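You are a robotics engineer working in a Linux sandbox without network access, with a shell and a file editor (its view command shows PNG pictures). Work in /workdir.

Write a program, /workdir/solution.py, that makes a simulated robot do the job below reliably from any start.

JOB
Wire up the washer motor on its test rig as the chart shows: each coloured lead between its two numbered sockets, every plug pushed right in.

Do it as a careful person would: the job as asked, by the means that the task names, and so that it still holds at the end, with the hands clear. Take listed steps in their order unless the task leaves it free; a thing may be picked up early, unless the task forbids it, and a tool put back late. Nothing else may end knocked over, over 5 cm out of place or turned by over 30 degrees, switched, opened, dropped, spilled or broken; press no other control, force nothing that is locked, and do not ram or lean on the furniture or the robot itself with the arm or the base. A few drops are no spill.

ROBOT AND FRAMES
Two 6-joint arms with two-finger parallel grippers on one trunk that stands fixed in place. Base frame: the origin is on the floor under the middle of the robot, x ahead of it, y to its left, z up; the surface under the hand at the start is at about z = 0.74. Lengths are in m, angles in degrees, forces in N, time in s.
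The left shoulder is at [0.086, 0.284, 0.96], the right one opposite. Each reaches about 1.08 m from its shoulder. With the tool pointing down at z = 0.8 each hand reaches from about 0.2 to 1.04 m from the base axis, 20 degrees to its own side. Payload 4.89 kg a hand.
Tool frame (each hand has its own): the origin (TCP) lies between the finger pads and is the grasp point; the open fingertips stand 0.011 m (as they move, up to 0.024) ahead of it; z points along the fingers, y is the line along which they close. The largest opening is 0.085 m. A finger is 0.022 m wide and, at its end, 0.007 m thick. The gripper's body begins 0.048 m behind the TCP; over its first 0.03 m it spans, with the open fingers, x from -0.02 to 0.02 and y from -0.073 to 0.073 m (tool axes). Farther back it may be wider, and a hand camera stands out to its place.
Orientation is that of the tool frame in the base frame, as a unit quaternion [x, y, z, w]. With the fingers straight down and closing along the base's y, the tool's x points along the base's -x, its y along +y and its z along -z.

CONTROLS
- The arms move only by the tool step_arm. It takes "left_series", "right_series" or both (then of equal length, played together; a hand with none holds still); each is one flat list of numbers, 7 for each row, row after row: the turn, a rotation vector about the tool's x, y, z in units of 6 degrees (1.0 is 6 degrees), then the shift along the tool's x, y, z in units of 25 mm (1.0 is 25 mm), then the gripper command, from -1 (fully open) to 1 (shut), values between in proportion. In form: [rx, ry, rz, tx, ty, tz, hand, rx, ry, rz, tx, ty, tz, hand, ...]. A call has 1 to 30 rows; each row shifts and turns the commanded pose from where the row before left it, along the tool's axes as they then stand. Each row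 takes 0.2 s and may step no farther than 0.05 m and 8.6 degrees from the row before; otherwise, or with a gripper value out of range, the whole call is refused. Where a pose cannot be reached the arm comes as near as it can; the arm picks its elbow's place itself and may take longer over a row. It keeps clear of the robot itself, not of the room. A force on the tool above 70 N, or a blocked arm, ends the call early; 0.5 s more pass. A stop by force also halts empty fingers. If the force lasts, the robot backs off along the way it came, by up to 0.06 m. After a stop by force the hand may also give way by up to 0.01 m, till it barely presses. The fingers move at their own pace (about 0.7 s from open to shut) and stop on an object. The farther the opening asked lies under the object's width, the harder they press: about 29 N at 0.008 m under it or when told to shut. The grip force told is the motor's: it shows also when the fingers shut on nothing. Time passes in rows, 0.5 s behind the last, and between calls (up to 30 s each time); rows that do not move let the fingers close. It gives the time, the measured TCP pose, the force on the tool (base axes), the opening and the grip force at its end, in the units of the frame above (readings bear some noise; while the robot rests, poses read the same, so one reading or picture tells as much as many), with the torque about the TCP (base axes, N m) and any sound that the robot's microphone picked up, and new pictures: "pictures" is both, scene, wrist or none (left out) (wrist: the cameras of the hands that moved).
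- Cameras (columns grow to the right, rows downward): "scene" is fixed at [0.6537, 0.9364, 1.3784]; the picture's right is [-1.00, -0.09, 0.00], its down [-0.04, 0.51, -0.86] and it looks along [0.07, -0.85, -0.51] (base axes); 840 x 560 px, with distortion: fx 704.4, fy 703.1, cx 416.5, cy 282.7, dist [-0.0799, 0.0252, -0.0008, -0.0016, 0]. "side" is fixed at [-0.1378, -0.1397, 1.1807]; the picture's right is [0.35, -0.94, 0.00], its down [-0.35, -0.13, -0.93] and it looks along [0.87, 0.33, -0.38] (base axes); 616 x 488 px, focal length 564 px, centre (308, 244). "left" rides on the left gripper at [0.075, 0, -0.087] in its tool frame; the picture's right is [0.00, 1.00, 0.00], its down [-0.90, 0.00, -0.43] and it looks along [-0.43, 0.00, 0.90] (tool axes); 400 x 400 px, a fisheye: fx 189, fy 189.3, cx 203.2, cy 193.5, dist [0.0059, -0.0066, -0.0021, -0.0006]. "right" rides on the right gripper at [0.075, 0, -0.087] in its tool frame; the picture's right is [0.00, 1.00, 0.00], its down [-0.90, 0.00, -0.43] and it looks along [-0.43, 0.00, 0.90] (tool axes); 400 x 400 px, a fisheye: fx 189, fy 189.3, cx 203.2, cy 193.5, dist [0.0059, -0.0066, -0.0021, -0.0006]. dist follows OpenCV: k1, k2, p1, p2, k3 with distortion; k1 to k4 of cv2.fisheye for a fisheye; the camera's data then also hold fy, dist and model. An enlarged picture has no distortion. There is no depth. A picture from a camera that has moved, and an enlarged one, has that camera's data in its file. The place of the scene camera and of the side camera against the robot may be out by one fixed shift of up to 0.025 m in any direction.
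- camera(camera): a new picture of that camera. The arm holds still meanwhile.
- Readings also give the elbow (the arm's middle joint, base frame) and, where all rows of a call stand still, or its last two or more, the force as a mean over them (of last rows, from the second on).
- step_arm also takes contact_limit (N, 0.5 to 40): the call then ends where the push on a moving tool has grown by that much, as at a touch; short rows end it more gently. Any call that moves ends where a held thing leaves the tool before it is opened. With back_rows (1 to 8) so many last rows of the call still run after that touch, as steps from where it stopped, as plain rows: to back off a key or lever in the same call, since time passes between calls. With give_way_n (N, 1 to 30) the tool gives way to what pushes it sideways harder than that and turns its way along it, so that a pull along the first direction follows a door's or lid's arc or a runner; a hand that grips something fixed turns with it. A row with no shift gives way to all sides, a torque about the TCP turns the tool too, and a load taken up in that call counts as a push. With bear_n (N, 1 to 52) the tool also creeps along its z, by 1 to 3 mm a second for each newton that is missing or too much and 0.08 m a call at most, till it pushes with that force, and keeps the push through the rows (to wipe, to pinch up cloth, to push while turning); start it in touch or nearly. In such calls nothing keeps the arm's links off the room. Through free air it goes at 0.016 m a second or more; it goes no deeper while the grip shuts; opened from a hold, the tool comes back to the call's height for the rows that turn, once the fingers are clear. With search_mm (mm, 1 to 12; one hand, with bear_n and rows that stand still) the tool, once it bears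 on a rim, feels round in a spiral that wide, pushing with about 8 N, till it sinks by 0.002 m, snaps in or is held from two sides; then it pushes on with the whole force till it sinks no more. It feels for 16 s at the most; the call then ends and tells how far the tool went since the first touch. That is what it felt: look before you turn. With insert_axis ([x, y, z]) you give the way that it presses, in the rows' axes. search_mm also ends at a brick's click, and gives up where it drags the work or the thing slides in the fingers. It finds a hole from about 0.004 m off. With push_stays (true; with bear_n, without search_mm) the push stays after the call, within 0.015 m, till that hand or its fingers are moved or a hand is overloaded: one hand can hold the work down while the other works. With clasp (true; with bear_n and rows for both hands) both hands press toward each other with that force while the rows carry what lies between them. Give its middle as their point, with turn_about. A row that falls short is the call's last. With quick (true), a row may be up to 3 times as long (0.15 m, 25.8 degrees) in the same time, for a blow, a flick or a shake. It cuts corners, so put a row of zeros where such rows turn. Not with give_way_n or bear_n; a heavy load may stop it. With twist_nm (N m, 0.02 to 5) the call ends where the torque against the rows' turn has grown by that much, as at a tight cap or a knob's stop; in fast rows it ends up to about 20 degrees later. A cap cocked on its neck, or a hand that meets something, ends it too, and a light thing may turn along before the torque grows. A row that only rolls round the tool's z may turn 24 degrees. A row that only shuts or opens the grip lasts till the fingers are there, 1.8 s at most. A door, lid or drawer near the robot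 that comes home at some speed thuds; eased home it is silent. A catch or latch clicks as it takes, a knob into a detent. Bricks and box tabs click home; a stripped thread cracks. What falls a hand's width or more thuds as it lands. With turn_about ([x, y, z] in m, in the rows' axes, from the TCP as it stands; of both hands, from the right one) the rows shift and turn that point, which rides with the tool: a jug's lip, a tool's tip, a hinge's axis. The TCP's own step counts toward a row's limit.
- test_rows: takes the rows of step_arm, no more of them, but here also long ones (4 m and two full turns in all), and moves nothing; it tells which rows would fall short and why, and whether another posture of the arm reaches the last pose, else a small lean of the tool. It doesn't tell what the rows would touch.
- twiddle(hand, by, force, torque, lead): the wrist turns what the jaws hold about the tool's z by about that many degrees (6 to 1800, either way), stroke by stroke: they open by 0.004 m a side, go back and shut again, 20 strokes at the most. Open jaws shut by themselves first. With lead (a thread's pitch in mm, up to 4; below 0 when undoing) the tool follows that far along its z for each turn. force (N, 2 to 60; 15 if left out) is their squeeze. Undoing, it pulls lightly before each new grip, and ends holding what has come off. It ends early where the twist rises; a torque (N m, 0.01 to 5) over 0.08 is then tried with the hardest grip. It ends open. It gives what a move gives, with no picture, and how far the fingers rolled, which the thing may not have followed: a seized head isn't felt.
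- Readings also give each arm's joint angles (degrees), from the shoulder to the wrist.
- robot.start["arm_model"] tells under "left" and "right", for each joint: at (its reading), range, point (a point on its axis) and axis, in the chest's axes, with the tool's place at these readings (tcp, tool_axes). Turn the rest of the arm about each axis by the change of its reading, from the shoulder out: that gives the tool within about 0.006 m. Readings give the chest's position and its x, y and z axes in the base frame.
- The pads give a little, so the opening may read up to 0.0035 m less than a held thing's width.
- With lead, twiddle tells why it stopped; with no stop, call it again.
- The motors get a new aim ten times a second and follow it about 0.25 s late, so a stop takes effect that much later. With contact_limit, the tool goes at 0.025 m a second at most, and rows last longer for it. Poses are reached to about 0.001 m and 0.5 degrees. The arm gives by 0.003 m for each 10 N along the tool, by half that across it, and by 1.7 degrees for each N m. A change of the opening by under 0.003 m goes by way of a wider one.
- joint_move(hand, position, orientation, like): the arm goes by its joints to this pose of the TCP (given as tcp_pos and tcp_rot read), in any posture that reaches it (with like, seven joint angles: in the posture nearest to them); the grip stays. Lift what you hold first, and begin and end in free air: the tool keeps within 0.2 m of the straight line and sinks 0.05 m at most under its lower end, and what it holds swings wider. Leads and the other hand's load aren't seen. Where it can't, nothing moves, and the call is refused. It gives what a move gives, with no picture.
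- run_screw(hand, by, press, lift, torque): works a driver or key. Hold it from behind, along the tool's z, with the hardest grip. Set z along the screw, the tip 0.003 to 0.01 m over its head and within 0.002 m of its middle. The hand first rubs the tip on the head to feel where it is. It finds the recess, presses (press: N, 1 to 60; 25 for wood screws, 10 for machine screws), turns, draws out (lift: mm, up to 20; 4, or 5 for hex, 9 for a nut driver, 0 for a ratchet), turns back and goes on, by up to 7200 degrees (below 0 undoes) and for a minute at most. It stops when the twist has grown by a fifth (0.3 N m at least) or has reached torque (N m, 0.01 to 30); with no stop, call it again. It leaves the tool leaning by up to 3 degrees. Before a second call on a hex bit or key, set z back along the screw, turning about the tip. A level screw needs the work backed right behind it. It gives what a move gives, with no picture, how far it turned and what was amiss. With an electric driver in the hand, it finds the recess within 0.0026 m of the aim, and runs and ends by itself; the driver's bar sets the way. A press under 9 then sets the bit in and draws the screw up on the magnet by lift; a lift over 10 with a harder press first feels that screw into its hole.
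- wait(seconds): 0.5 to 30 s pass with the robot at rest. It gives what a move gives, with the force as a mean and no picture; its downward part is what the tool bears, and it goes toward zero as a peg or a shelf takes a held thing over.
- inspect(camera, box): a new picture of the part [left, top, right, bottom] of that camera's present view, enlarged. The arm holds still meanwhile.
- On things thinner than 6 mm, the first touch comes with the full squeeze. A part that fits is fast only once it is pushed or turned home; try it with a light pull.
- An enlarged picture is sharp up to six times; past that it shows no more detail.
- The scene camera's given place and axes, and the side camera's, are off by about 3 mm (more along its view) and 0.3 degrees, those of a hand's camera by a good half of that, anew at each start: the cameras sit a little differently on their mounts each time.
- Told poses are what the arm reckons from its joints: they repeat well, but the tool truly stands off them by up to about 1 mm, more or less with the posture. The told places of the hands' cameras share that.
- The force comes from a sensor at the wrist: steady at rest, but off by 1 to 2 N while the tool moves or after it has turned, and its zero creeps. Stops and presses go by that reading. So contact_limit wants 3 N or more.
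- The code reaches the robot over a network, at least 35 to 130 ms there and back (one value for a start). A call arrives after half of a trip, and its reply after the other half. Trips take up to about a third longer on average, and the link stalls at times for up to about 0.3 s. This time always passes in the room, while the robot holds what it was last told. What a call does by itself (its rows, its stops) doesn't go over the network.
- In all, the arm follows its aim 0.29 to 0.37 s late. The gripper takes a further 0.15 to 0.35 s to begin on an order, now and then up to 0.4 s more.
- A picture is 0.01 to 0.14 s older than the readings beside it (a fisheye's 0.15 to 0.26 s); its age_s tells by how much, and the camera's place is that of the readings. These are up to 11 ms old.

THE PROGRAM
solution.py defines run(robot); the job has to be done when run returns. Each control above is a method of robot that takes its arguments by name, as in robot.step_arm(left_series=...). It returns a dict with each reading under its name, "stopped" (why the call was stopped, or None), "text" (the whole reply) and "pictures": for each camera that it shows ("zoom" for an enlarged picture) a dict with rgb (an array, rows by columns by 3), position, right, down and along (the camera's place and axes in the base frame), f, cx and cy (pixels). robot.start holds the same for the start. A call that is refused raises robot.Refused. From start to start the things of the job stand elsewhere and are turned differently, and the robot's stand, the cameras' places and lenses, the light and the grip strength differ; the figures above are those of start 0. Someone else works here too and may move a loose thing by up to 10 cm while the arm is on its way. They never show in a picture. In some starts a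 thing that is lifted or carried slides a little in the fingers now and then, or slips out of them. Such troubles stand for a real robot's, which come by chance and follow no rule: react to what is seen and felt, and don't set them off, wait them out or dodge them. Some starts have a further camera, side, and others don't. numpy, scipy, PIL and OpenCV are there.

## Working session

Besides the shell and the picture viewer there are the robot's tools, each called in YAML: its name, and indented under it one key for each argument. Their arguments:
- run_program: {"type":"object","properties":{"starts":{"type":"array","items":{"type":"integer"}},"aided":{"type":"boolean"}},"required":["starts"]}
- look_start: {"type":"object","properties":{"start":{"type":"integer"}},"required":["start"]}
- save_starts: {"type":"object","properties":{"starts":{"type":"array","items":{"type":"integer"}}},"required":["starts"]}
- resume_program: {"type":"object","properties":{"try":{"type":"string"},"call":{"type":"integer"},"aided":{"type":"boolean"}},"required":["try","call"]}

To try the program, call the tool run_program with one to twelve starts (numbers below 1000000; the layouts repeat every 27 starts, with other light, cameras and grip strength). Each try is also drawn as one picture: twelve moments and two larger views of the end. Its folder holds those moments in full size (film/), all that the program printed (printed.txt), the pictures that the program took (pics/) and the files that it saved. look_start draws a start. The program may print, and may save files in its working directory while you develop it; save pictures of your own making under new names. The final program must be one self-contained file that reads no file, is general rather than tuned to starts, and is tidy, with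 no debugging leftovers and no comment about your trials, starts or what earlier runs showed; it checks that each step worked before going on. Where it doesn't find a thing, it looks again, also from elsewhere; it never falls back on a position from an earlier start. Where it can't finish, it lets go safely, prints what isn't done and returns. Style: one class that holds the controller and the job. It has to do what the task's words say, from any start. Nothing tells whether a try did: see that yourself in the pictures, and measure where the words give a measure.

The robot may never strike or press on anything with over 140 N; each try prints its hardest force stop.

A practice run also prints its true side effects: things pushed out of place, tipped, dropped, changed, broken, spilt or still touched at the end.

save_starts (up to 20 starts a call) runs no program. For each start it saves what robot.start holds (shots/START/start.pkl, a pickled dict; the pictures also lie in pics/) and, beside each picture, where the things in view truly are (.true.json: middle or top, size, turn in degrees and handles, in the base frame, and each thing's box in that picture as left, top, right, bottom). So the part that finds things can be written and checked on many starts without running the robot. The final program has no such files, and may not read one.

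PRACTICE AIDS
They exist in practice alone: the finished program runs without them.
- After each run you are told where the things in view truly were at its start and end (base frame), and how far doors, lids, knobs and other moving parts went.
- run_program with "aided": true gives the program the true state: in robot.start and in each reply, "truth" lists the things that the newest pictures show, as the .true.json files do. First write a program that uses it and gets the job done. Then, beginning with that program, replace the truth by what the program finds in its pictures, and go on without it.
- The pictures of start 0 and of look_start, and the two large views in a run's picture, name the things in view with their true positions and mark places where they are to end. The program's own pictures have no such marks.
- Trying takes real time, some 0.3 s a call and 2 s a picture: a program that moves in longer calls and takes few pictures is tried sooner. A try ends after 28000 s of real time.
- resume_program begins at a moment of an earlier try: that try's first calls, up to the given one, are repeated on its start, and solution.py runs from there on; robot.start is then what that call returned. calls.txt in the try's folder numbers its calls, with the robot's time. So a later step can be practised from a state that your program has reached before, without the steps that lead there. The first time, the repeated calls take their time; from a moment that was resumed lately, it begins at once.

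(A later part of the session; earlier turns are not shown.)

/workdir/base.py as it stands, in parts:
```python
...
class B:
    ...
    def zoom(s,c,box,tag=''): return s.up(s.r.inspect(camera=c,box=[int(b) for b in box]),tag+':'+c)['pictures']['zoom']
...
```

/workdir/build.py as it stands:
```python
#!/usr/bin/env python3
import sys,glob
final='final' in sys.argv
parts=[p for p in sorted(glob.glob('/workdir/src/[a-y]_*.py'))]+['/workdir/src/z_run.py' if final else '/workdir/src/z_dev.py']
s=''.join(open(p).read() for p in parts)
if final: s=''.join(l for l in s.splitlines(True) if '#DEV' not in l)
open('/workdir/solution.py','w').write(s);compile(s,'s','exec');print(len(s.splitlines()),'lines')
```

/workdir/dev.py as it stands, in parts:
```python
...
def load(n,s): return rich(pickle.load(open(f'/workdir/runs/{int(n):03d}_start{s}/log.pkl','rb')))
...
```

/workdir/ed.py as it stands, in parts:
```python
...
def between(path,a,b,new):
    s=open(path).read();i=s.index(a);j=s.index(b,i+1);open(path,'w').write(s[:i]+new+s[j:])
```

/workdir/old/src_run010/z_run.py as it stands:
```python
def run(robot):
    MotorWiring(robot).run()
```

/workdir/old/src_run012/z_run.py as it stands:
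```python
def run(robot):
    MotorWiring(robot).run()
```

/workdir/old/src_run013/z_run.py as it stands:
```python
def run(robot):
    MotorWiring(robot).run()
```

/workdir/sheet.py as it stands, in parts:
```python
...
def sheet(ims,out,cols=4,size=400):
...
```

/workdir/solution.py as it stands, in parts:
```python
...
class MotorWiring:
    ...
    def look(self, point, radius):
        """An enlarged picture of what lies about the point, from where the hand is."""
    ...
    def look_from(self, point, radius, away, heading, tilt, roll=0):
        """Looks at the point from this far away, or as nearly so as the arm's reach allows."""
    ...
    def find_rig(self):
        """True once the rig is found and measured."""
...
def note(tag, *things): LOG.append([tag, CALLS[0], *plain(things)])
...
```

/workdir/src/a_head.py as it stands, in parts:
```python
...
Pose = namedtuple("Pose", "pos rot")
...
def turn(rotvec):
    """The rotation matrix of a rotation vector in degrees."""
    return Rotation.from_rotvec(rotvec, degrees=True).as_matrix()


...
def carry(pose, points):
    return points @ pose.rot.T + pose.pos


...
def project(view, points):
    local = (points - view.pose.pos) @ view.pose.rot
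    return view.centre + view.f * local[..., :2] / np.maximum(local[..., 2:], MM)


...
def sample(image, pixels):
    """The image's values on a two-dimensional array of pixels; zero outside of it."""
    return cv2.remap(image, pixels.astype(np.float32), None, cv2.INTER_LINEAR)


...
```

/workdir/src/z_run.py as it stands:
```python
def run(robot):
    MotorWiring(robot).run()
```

View /workdir/runs/013_start23/film.png

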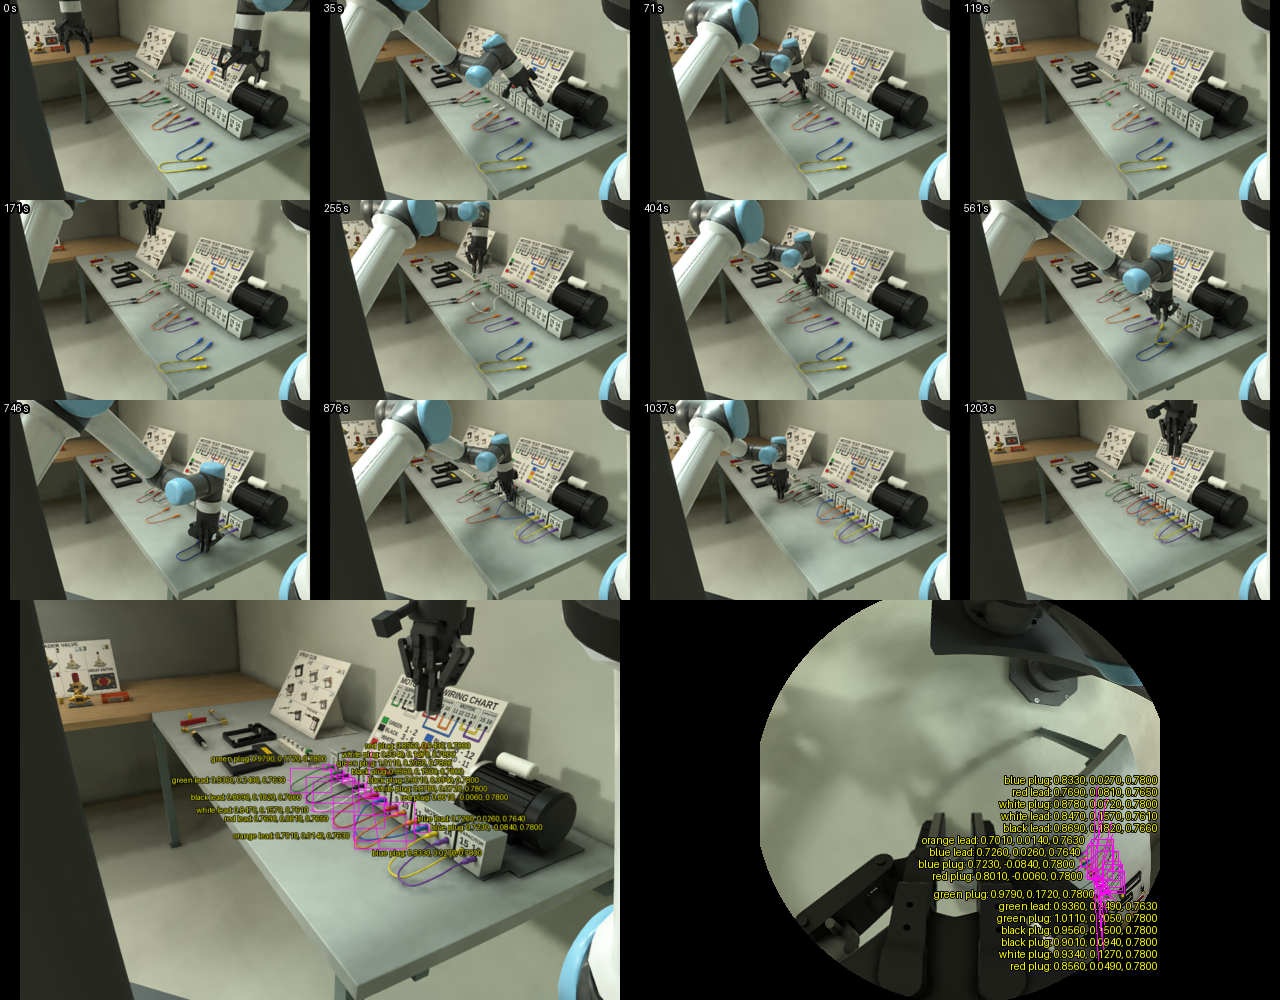

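```bash
cd /workdir && ls runs/003_start0/pics runs/004_start0/pics | head -60; cat sheet.py; cat runs/003_start0/calls.txt | cut -c1-150 | head -30
```

```text
runs/003_start0/pics:
000_left.json
000_left.png
000_right.json
000_right.png
000_scene.json
000_scene.png
000_side.json
000_side.png
005_left.json
005_left.png
006_zoom.json
006_zoom.png
008_zoom.json
008_zoom.png
012_left.json
012_left.png
013_zoom.json
013_zoom.png
014_zoom.json
014_zoom.png
015_zoom.json
015_zoom.png
016_zoom.json
016_zoom.png
017_zoom.json
017_zoom.png
019_zoom.json
019_zoom.png
023_left.json
023_left.png
024_zoom.json
024_zoom.png
026_zoom.json
026_zoom.png
030_left.json
030_left.png
031_zoom.json
031_zoom.png
033_zoom.json
033_zoom.png

runs/004_start0/pics:
000_left.json
000_left.png
000_right.json
000_right.png
000_scene.json
000_scene.png
000_side.json
000_side.png
005_zoom.json
005_zoom.png
015_zoom.json
015_zoom.png
018_zoom.json
018_zoom.png
028_zoom.json
028_zoom.png
030_zoom.json
import sys,pickle,cv2,numpy as np,glob,re
def sheet(ims,out,cols=4,size=400):
    T=[]
    for tag,im in ims:
        k=size/max(im.shape[:2]);im=cv2.resize(im,None,fx=k,fy=k,interpolation=cv2.INTER_AREA if k<1 else cv2.INTER_CUBIC)
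        if im.ndim==2: im=np.dstack([im]*3)
        t=np.zeros((size,size,3),np.uint8);t[:im.shape[0],:im.shape[1]]=im[:size,:size,::-1]
        cv2.putText(t,str(tag),(3,14),0,.5,(0,0,0),3);cv2.putText(t,str(tag),(3,14),0,.5,(0,255,255),1);T.append(t)
    while len(T)%cols:T.append(T[0]*0)
    cv2.imwrite(out,np.vstack([np.hstack(T[i:i+cols]) for i in range(0,len(T),cols)]))
def load(n): return pickle.load(open(glob.glob(f'/workdir/runs/{int(n):03d}_*/log.pkl')[0],'rb'))
if __name__=='__main__':
    L=load(sys.argv[1]);pat=sys.argv[2] if len(sys.argv)>2 else '.'
    sheet([(f"{i} {e['tag']}",e['pic']['rgb']) for i,e in enumerate(L) if re.search(pat,f"{i} {e['tag']}")],'v/s.png',int(sys.argv[3]) if len(sys.argv)>3 else 4,int(sys.argv[4]) if len(sys.argv)>4 else 400)
1 2.2 s step_arm
2 5.4 s step_arm
3 6.6 s step_arm
4 6.7 s camera
5 6.8 s inspect
6 8.3 s step_arm
7 8.4 s inspect
8 10.4 s step_arm
9 11.7 s step_arm
10 11.9 s camera
11 12.0 s inspect
12 12.1 s inspect
13 12.2 s inspect
14 12.3 s inspect
15 12.4 s inspect
16 14.0 s step_arm
17 14.1 s inspect
18 15.9 s step_arm
19 17.1 s step_arm
20 17.2 s camera
21 17.3 s inspect
22 18.9 s step_arm
23 18.9 s inspect
24 20.7 s step_arm
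25 21.9 s step_arm
26 22.0 s camera
27 22.1 s inspect
28 23.7 s step_arm
29 23.8 s inspect
```

```bash
cd /workdir && python3 - <<'E'
import cv2,glob,numpy as np
from sheet import sheet
fs=['runs/003_start0/pics/005_left.png','runs/003_start0/pics/006_zoom.png','runs/003_start0/pics/008_zoom.png','runs/003_start0/pics/012_left.png']+sorted(glob.glob('runs/013_start23/pics/*zoom.png'))[:2]
sheet([(f[-22:],cv2.imread(f)[...,::-1]) for f in fs],'v/s.png',3,600)
E
cat dev.py
```

```text
import sys,pickle,glob,json,re,time,importlib
sys.path.insert(0,'/workdir')
import numpy as np,cv2
import solution as S
from solution import *
from sheet import sheet
np.set_printoptions(precision=4,suppress=True,linewidth=200)
def rich(o):
    if isinstance(o,dict) and o.get('_t')=='View': return View(o['rgb'] if o['rgb'].ndim==3 else cv2.imdecode(o['rgb'],1),rich(o['pose']),o['f'],o['centre'],None,None)
    if isinstance(o,dict) and '_t' in o: return getattr(S,o['_t'])(**{k:rich(v) for k,v in o.items() if k!='_t'})
    if isinstance(o,list): return [rich(v) for v in o]
    return o
def load(n,s): return rich(pickle.load(open(f'/workdir/runs/{int(n):03d}_start{s}/log.pkl','rb')))
def truth(s,rig):
    T=[t for t in json.load(open(f'/workdir/shots/{s%27}/pics/000_scene.true.json'))['things'] if 'plug' in t['name']]
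    out=[]
    for t in T:
        ax=turn((t['yaw']+90)*Z)[:,0];out.append((t['name'].split()[0],carry(invert(rig),np.array(t['centre'])+.0095*ax),rig.rot.T@ax))
    return out

def full(v,d=None): return make_view(*v[:4],d or float((on_plane(v,np.array([200.,200]),2,.005)-v.pose.pos)@v.pose.rot[:,2]))
def draw(im,v,p,col=(0,255,255),k=1):
    sight=unit(p.face-v.pose.pos);side=unit(np.cross(p.axis,sight));ac=np.cross(p.axis,side)*np.sign(p.axis@sight)
    for s,r,a in BODY_OUTLINE+PIN_OUTLINE:
        for w in(-1,1):
            q=(project(v,p.face+MM*(s*p.axis+r*(w*np.cos(np.radians(a))*side+np.sin(np.radians(a))*ac)))+.5)*k-.5
            if abs(q).max()<1e4: cv2.circle(im,tuple((q*16).astype(int)),12,col,-1,cv2.LINE_AA,4)
PAL=np.array([(128,128,128),(0,160,0),(0,0,0),(255,255,255),(255,0,0),(0,0,255),(255,128,0),(255,255,0),(150,0,200),(0,255,255)],np.uint8)
def labels(v): return PAL[np.argmax([np.full((400,400),.4)]+[v.masks[p] for p in PAINTS],0)]

class FakeRobot:
    def __init__(s,st): s.start=pickle.load(open(f'/workdir/shots/{st}/start.pkl','rb'))
def job(n,st):
    L=load(n,st);J=MotorWiring(FakeRobot(st));J.rig=[e for e in L if e[0]=='rig'][-1][2];return J,L

def mosaic(V,z=.008,k=2000):
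    """top view of the bench from survey views; x up, y left"""
    ys=np.arange(.17,-.72,-1/k);xs=np.arange(.01,-.32,-1/k)
    P=np.stack([*np.meshgrid(xs,ys,indexing='ij'),np.full((len(xs),len(ys)),z)],-1)
    out=np.zeros(P.shape,np.uint8);best=np.full(P.shape[:2],1e9)
    for v in V:
        q=project(v,P);d=abs(q-200).max(-1);m=(d<best)&(d<200)
        out[m]=cv2.remap(v.rgb,q.astype(np.float32),None,cv2.INTER_LINEAR)[m];best[m]=d[m]
    return out
def mpx(p,k=2000): return (int((.17-p[1])*k),int((.01-p[0])*k))
def surveys(n,s,which,k=1000):
    S_=[e for e in load(n,s) if e[0]=='survey'];out=[]
    for w in which:
        e=S_[w] if w<=0 else min(S_,key=lambda e:abs(e[1]-w))
        im=mosaic(e[2],k=k)
        for p in e[3]: cv2.line(im,mpx(p.face+.016*p.axis,k),mpx(p.face+.026*p.axis,k),(0,255,255),1)
        cv2.putText(im,f's{s} call {e[1]}',(4,14),0,.5,(255,255,0),1);out.append(im)
    return out
def tile(ims,cols,name='v/s.png'):
    ims=ims+[0*ims[0]]*(-len(ims)%cols)
    cv2.imwrite(name,np.vstack([np.hstack(ims[i:i+cols]) for i in range(0,len(ims),cols)])[...,::-1])
```

View /workdir/v/s.png

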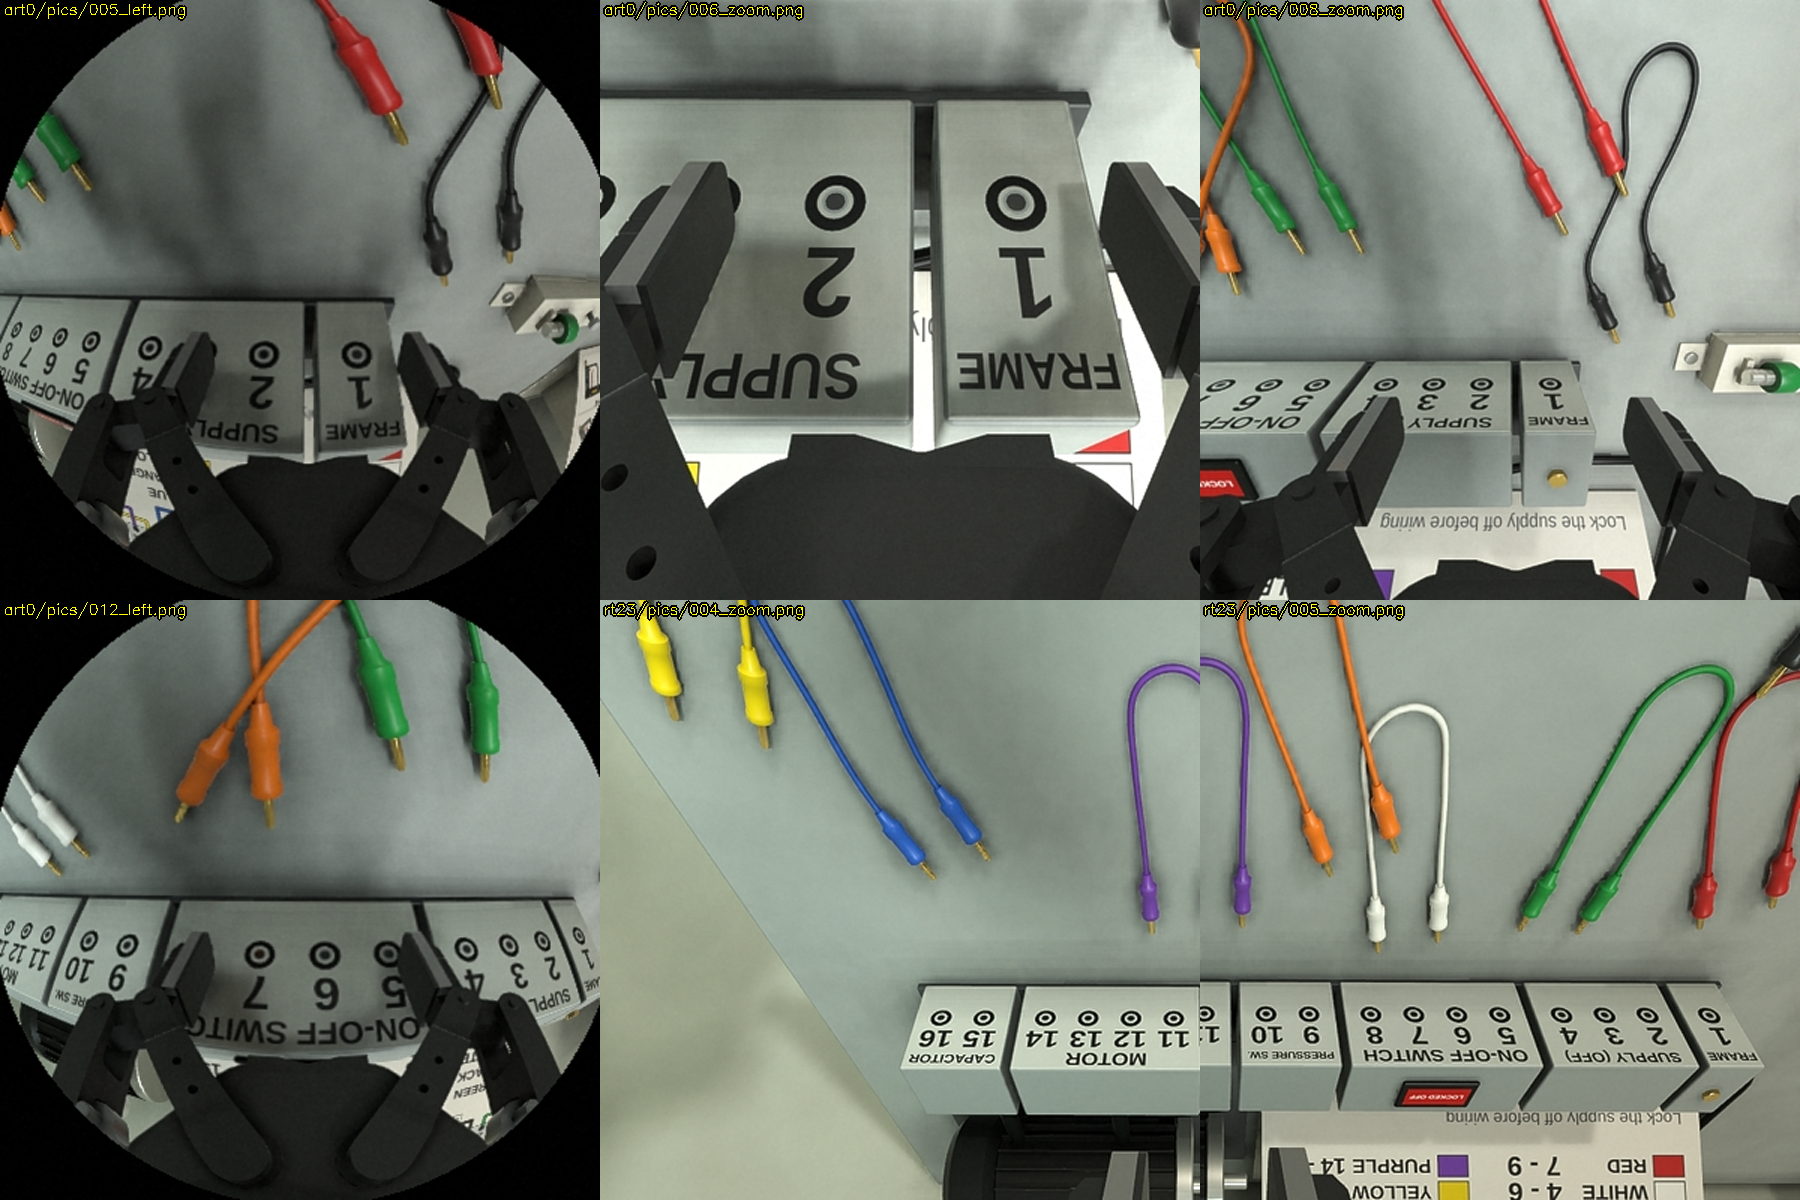

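```bash
cd /workdir && ./build.py && cat >> solution.py <<'E'

def _probe(self):
    self.find_rig()
    for tilt, away in ((47, 0.45), (35, 0.42)):
        note("chart", self.look_from(np.array([0.2, -0.16, 0.17]), 0.22, away, 0, tilt))
        note("chart", self.look(np.array([0.22, -0.08, 0.21]), 0.1))
        note("chart", self.look(np.array([0.22, -0.25, 0.21]), 0.1))
MotorWiring.run = _probe
E
```

```text
1181 lines
```

run_program:
  starts: [0,7,13]

```text
start 0: the program ran to its end; ended at 45 s after 34 calls; force stops 0; side effects: none; picture: runs/014_start0/film.png
truly, at the start (base frame, m): green lead middle [0.726, 0.241, 0.744]; green plug middle [0.817, 0.213, 0.746], turned -116.0 degrees; green plug middle [0.789, 0.185, 0.746], turned -114.0 degrees; black lead middle [0.929, 0.36, 0.743]; black plug middle [0.999, 0.329, 0.746], turned -106.0 degrees; black plug middle [0.987, 0.288, 0.746], turned -106.0 degrees; white lead middle [0.617, 0.06, 0.743]; white plug middle [0.706, 0.042, 0.746], turned -115.0 degrees; white plug middle [0.688, 0.004, 0.746], turned -115.0 degrees; red lead middle [0.82, 0.349, 0.743]; red plug middle [0.91, 0.351, 0.746], turned -103.0 degrees; red plug middle [0.901, 0.31, 0.746], turned -102.0 degrees; blue lead middle [0.495, -0.072, 0.743]; blue plug middle [0.574, -0.112, 0.746], turned -126.0 degrees; blue plug middle [0.549, -0.146, 0.746], turned -126.0 degrees; orange lead middle [0.735, 0.204, 0.745]
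truly, at the end (base frame, m): green lead middle [0.726, 0.241, 0.744]; green plug middle [0.817, 0.213, 0.746], turned -116.0 degrees; green plug middle [0.789, 0.185, 0.746], turned -114.0 degrees; black lead middle [0.929, 0.36, 0.743]; black plug middle [0.999, 0.329, 0.746], turned -106.0 degrees; black plug middle [0.987, 0.288, 0.746], turned -106.0 degrees; white lead middle [0.617, 0.06, 0.743]; white plug middle [0.706, 0.042, 0.746], turned -115.0 degrees; white plug middle [0.688, 0.004, 0.746], turned -115.0 degrees; red lead middle [0.82, 0.349, 0.743]; red plug middle [0.91, 0.351, 0.746], turned -103.0 degrees; red plug middle [0.901, 0.31, 0.746], turned -102.0 degrees; blue lead middle [0.495, -0.072, 0.743]; blue plug middle [0.574, -0.112, 0.746], turned -126.0 degrees; blue plug middle [0.549, -0.146, 0.746], turned -126.0 degrees; orange lead middle [0.735, 0.204, 0.745]

start 7: the program ran to its end; ended at 44 s after 34 calls; force stops 0; side effects: none; picture: runs/014_start7/film.png
truly, at the start (base frame, m): green lead middle [0.729, 0.345, 0.743]; green plug middle [0.789, 0.275, 0.746], turned -174.0 degrees; green plug middle [0.747, 0.271, 0.746], turned -174.0 degrees; black lead middle [0.885, 0.4, 0.743]; black plug middle [0.975, 0.392, 0.746], turned -109.0 degrees; black plug middle [0.961, 0.352, 0.746], turned -109.0 degrees; white lead middle [0.606, 0.322, 0.743]; white plug middle [0.661, 0.251, 0.746], turned -156.0 degrees; white plug middle [0.623, 0.234, 0.746], turned -156.0 degrees; red lead middle [0.677, 0.433, 0.743]; red plug middle [0.763, 0.407, 0.746], turned -120.0 degrees; red plug middle [0.742, 0.37, 0.746], turned -120.0 degrees; blue lead middle [0.477, -0.012, 0.743]; blue plug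 middle [0.514, -0.094, 0.746], turned -169.0 degrees; blue plug middle [0.473, -0.102, 0.746], turned -169.0 degrees; orange lead middle [0.661, 0.189, 0.743]
truly, at the end (base frame, m): green lead middle [0.729, 0.345, 0.743]; green plug middle [0.789, 0.275, 0.746], turned -174.0 degrees; green plug middle [0.747, 0.271, 0.746], turned -174.0 degrees; black lead middle [0.885, 0.4, 0.743]; black plug middle [0.975, 0.392, 0.746], turned -109.0 degrees; black plug middle [0.961, 0.352, 0.746], turned -109.0 degrees; white lead middle [0.606, 0.322, 0.743]; white plug middle [0.661, 0.251, 0.746], turned -156.0 degrees; white plug middle [0.623, 0.234, 0.746], turned -156.0 degrees; red lead middle [0.677, 0.433, 0.743]; red plug middle [0.763, 0.407, 0.746], turned -120.0 degrees; red plug middle [0.742, 0.37, 0.746], turned -120.0 degrees; blue lead middle [0.477, -0.012, 0.743]; blue plug middle [0.514, -0.094, 0.746], turned -169.0 degrees; blue plug middle [0.473, -0.102, 0.746], turned -169.0 degrees; orange lead middle [0.661, 0.189, 0.743]

start 13: the program ran to its end; ended at 45 s after 34 calls; force stops 0; side effects: none; picture: runs/014_start13/film.png
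truly, at the start (base frame, m): green lead middle [0.734, 0.249, 0.743]; green plug middle [0.794, 0.183, 0.746], turned -151.0 degrees; green plug middle [0.757, 0.162, 0.746], turned -151.0 degrees; black lead middle [0.869, 0.414, 0.743]; black plug middle [0.901, 0.33, 0.746], turned -172.0 degrees; black plug middle [0.859, 0.324, 0.746], turned -173.0 degrees; white lead middle [0.721, 0.14, 0.743]; white plug middle [0.788, 0.08, 0.746], turned -145.0 degrees; white plug middle [0.754, 0.056, 0.746], turned -145.0 degrees; red lead middle [0.843, 0.335, 0.743]; red plug middle [0.89, 0.258, 0.746], turned -162.0 degrees; red plug middle [0.85, 0.245, 0.746], turned -162.0 degrees; blue lead middle [0.498, -0.123, 0.743]; blue plug middle [0.557, -0.192, 0.746], turned -153.0 degrees; blue plug middle [0.519, -0.211, 0.746], turned -153.0 degrees; orange lead middle [0.634, 0.033, 0.743]
truly, at the end (base frame, m): green lead middle [0.734, 0.249, 0.743]; green plug middle [0.794, 0.183, 0.746], turned -151.0 degrees; green plug middle [0.757, 0.162, 0.746], turned -151.0 degrees; black lead middle [0.869, 0.414, 0.743]; black plug middle [0.901, 0.33, 0.746], turned -172.0 degrees; black plug middle [0.859, 0.324, 0.746], turned -173.0 degrees; white lead middle [0.721, 0.14, 0.743]; white plug middle [0.788, 0.08, 0.746], turned -145.0 degrees; white plug middle [0.754, 0.056, 0.746], turned -145.0 degrees; red lead middle [0.843, 0.335, 0.743]; red plug middle [0.89, 0.258, 0.746], turned -162.0 degrees; red plug middle [0.85, 0.245, 0.746], turned -162.0 degrees; blue lead middle [0.498, -0.123, 0.743]; blue plug middle [0.557, -0.192, 0.746], turned -153.0 degrees; blue plug middle [0.519, -0.211, 0.746], turned -153.0 degrees; orange lead middle [0.634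, 0.033, 0.743]
```

```bash
cd /workdir && ./build.py && python3 - <<'E'
from dev import *
ims=[]
for s in (0,7,13):
    L=[e for e in load(14,s) if e[0]=='chart']
    ims+=[(f's{s}',e[2].rgb[::-1,::-1].copy()) for e in (L[:3] if s!=7 else L[3:])]
sheet(ims,'v/s.png',3,600)
E
```

```text
1181 lines
```

View /workdir/v/s.png

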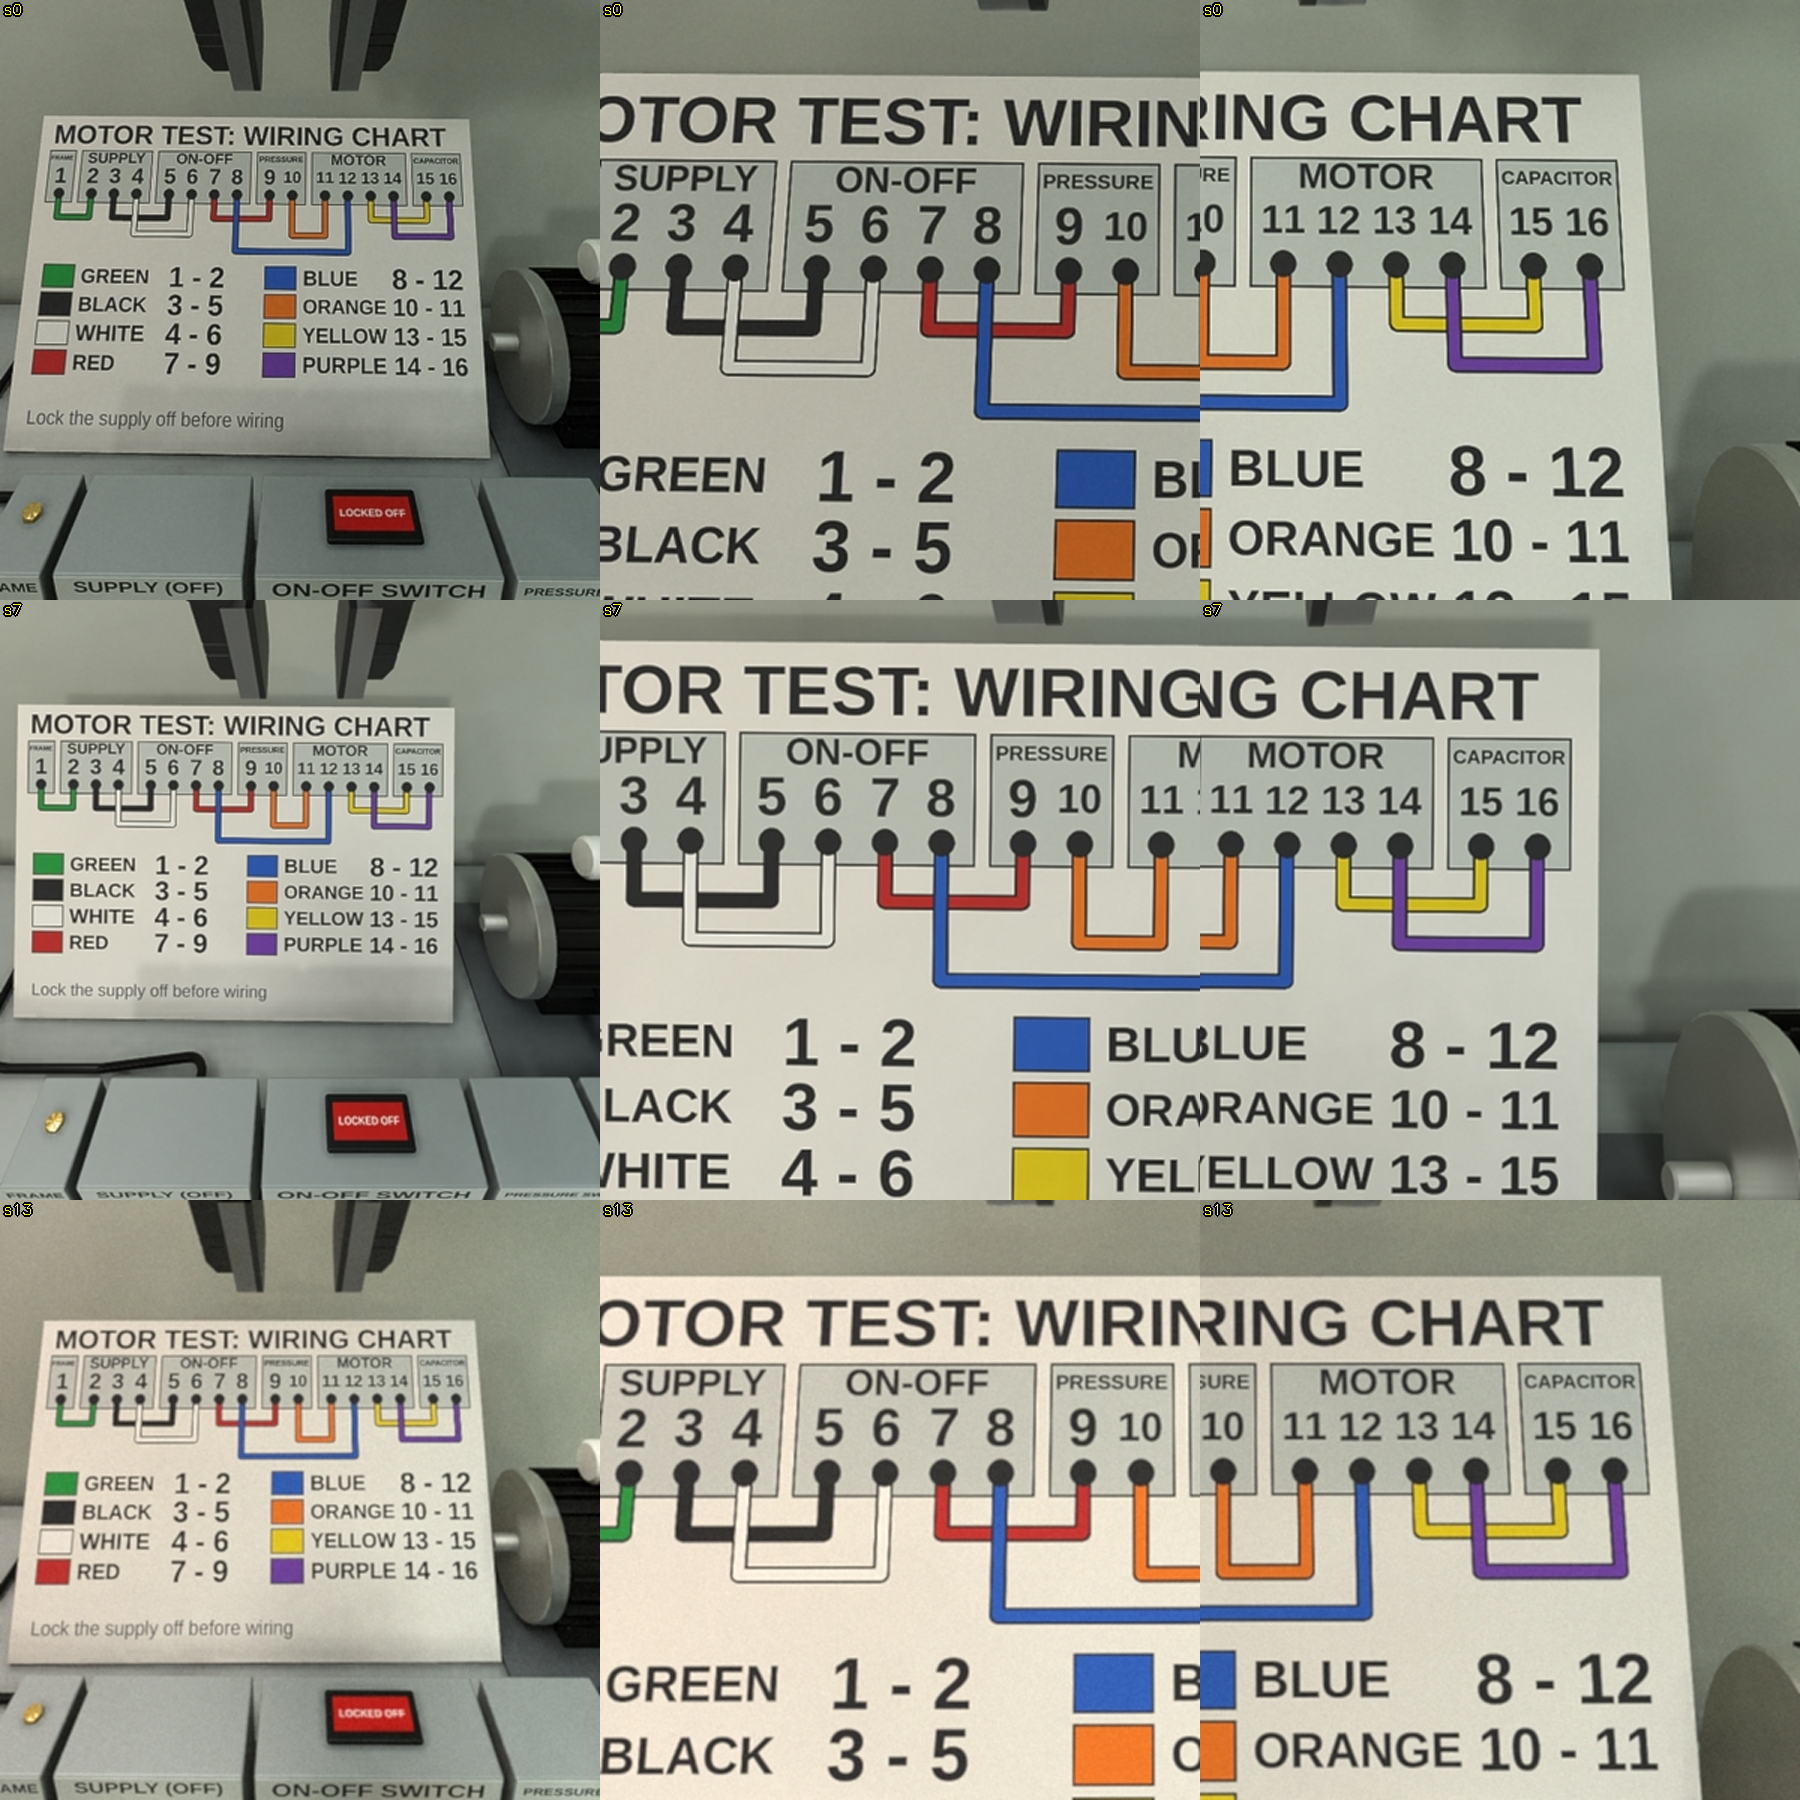

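```bash
cd /workdir && cat > chartgeo.py <<'E'
from dev import *
from scipy.optimize import minimize
for s in (0,7,13):
    L=[e[2] for e in load(14,s) if e[0]=='chart'];a,b=L[0],L[3]
    ys=np.arange(.15,-.15,-.001);zs=np.arange(.04,-.12,-.001)
    def rect(v,p,ys=ys,zs=zs):
        B=Pose(np.array([p[0],-.14,.22]),turn(p[2]*100*Z)@turn(p[1]*100*Y))
        return sample(v.rgb.astype(np.float32),project(v,carry(B,ys[None,:,None]*Y+zs[:,None,None]*Z)))
    def f(p):
        A,B=(cv2.GaussianBlur(rect(v,p).mean(2),(0,0),1.5) for v in(a,b));return -np.corrcoef(A.ravel(),B.ravel())[0,1]
    p0=min(([x,t,0] for x in np.arange(.15,.35,.005) for t in np.arange(.1,.6,.05)),key=f)
    r=minimize(f,p0,method='Nelder-Mead',options=dict(initial_simplex=np.array(p0)+np.vstack([np.zeros(3),np.eye(3)*.01])));print(s,r.x,r.fun)
    im=rect(a,r.x,np.arange(.22,-.22,-.0005),np.arange(.08,-.08,-.0005))
    cv2.imwrite(f'v/c{s}.png',im[...,::-1])
cv2.imwrite('v/s.png',cv2.resize(np.vstack([cv2.imread(f'v/c{s}.png') for s in (0,7,13)]),None,fx=2,fy=2))
E
python3 chartgeo.py
```

```text
0 [ 0.2683  0.2967 -0.0056] -0.9908797781985521
7 [ 0.2694  0.2963 -0.0004] -0.9853353075170964
13 [0.257  0.2933 0.0092] -0.9747371899797836[ WARN:0@6.970] global loadsave.cpp:1063 imwrite_ Unsupported depth image for selected encoder is fallbacked to CV_8U.
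```

View /workdir/v/s.png

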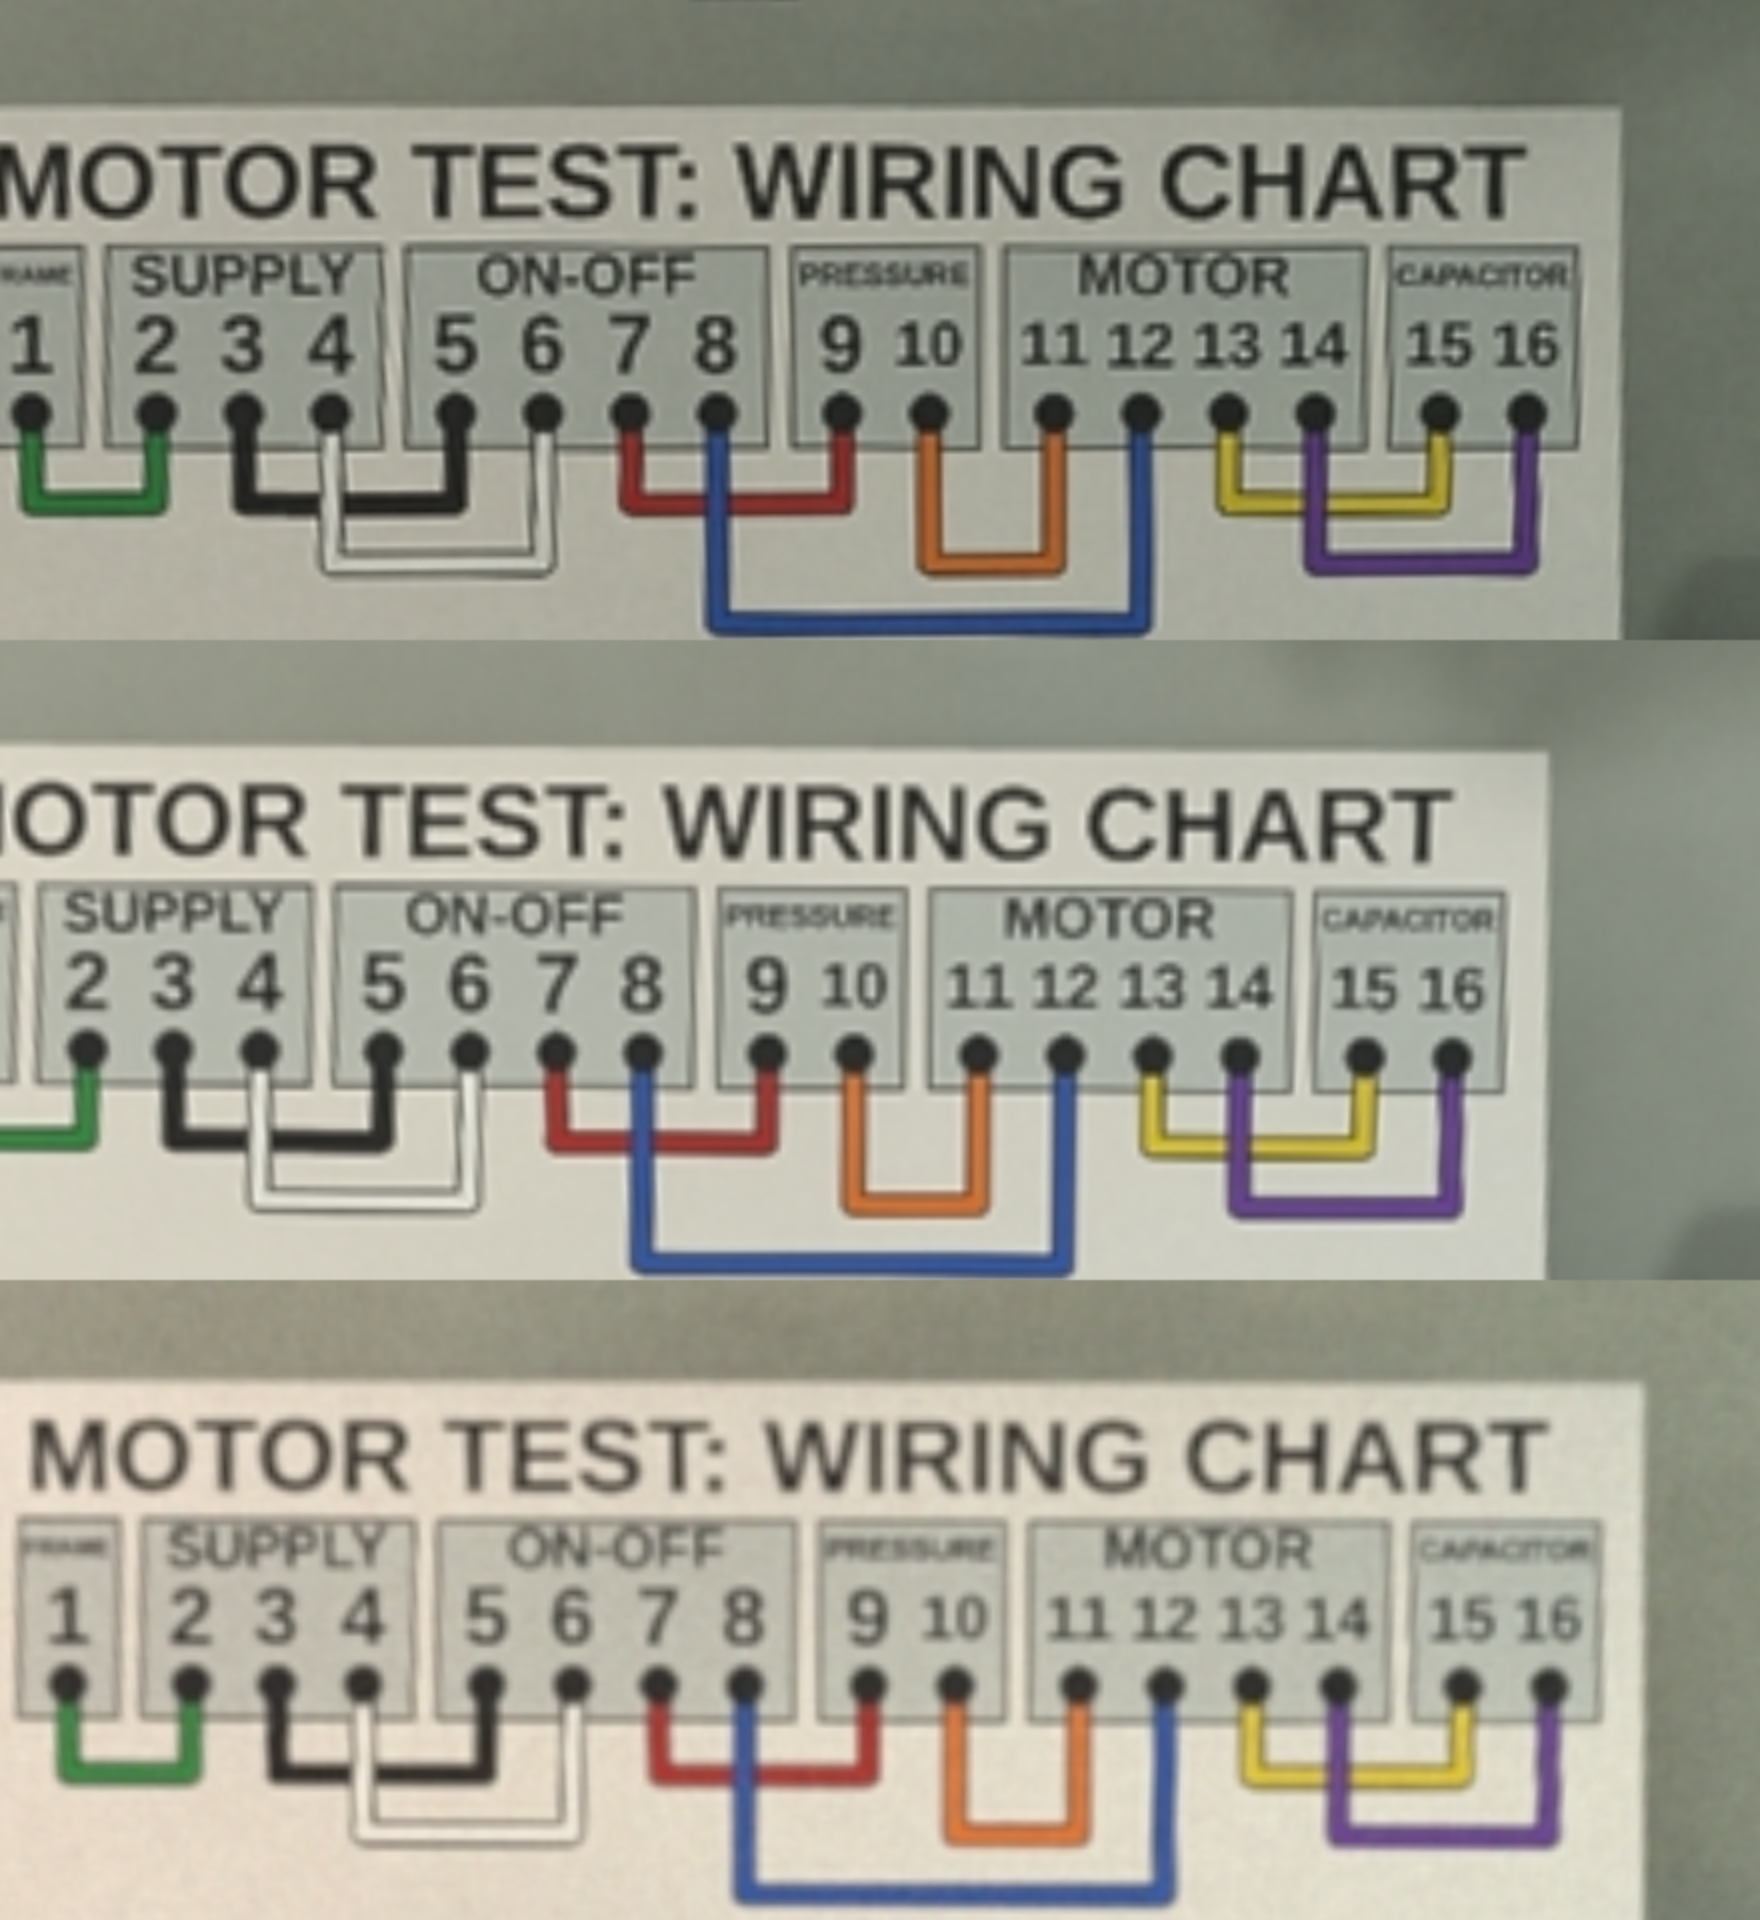

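```bash
cd /workdir && cat ed.py && python3 - <<'E'
from ed import *
import re
between(H,"# The wiring chart.","# The rig: sockets","")
print(open(H).read()[400:900])
E
grep -n "CHART\|SOCKETS_OF\|COLOUR_AT\|PARTNER" src/*.py | cut -c1-170
```

```text
H='/workdir/src/a_head.py';R='/workdir/src/b_rings.py';D='/workdir/src/d_plugs.py';P='/workdir/src/e_plan.py';M='/workdir/src/m_main.py'
def sub(path,a,b):
    s=open(path).read();assert s.count(a)==1,(path,s.count(a),a);open(path,'w').write(s.replace(a,b))
def between(path,a,b,new):
    s=open(path).read();i=s.index(a);j=s.index(b,i+1);open(path,'w').write(s[:i]+new+s[j:])
ort suppress
from functools import cache
from itertools import combinations, product

import cv2
import numpy as np
from scipy.ndimage import percentile_filter
from scipy.optimize import least_squares
from scipy.spatial import cKDTree
from scipy.spatial.transform import Rotation

MM = 0.001
X, Y, Z = np.eye(3)

# The rig: sockets 1 to 16, each inside a printed dark ring.
BENCH_HEIGHT = 0.74
SOCKET_ROW = MM * np.array([0, 46, 78, 110, 156, 188, 220, 252,
                            298, 330, 376,
src/a_head.py:45:PAINTS = (*CHART, "brass")
src/d_plugs.py:169:    spots, across = {colour: np.empty((0, 3)) for colour in CHART}, {colour: set() for colour in CHART}
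src/d_plugs.py:172:        masks = {colour: lead_mask(view, colour) for colour in CHART}
src/d_plugs.py:176:            across[colour] |= {other for other in CHART if masks[other][gaps].sum() > 5}
src/d_plugs.py:184:    scores = sum(plug_score(view, COLOUR_AT[socket], faces, X[None], slack, pin=False)
src/e_plan.py:51:        left, right = SOCKETS[SOCKETS_OF[colour], 1]
src/e_plan.py:62:    beside = np.vstack([filled[other] for other in CHART if other != colour]
src/e_plan.py:107:    table = [{other: hindrances(plug, other) for other in CHART if other != plug.colour} for plug in loose]
src/e_plan.py:130:    return SOCKETS_OF[plug.colour][int(aside[0] > aside[1])]
src/e_plan.py:138:    side = np.sign(socket - PARTNER[socket])
src/m_main.py:185:        return [socket for socket in SOCKETS_OF[colour] if socket in self.seated]
src/m_main.py:189:        return [colour for colour in CHART if len(self.seated_of(colour)) == count]
src/m_main.py:327:        plug = Plug(COLOUR_AT[socket], SOCKETS[socket] - gap * X, X, 1)
src/m_main.py:348:        colour = COLOUR_AT[socket]
src/m_main.py:350:        return best_landing(socket, np.vstack([self.spots[other] for other in CHART if other != colour] + failed))
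src/m_main.py:409:                self.tries[COLOUR_AT[socket]] = 0
src/m_main.py:460:        socket = PARTNER[self.seated_of(colour)[0]]
src/m_main.py:467:            self.unplug(PARTNER[socket])
src/m_main.py:479:            self.doubted = set(COLOUR_AT)
src/m_main.py:518:        for socket in sorted(set(COLOUR_AT) - self.seated):
src/m_main.py:519:            print(f"Not done: the {COLOUR_AT[socket]} lead is not right in socket {socket + 1}.")
src/m_main.py:521:            print(f"Not checked: the {COLOUR_AT[socket]} plug in socket {socket + 1}.")
```

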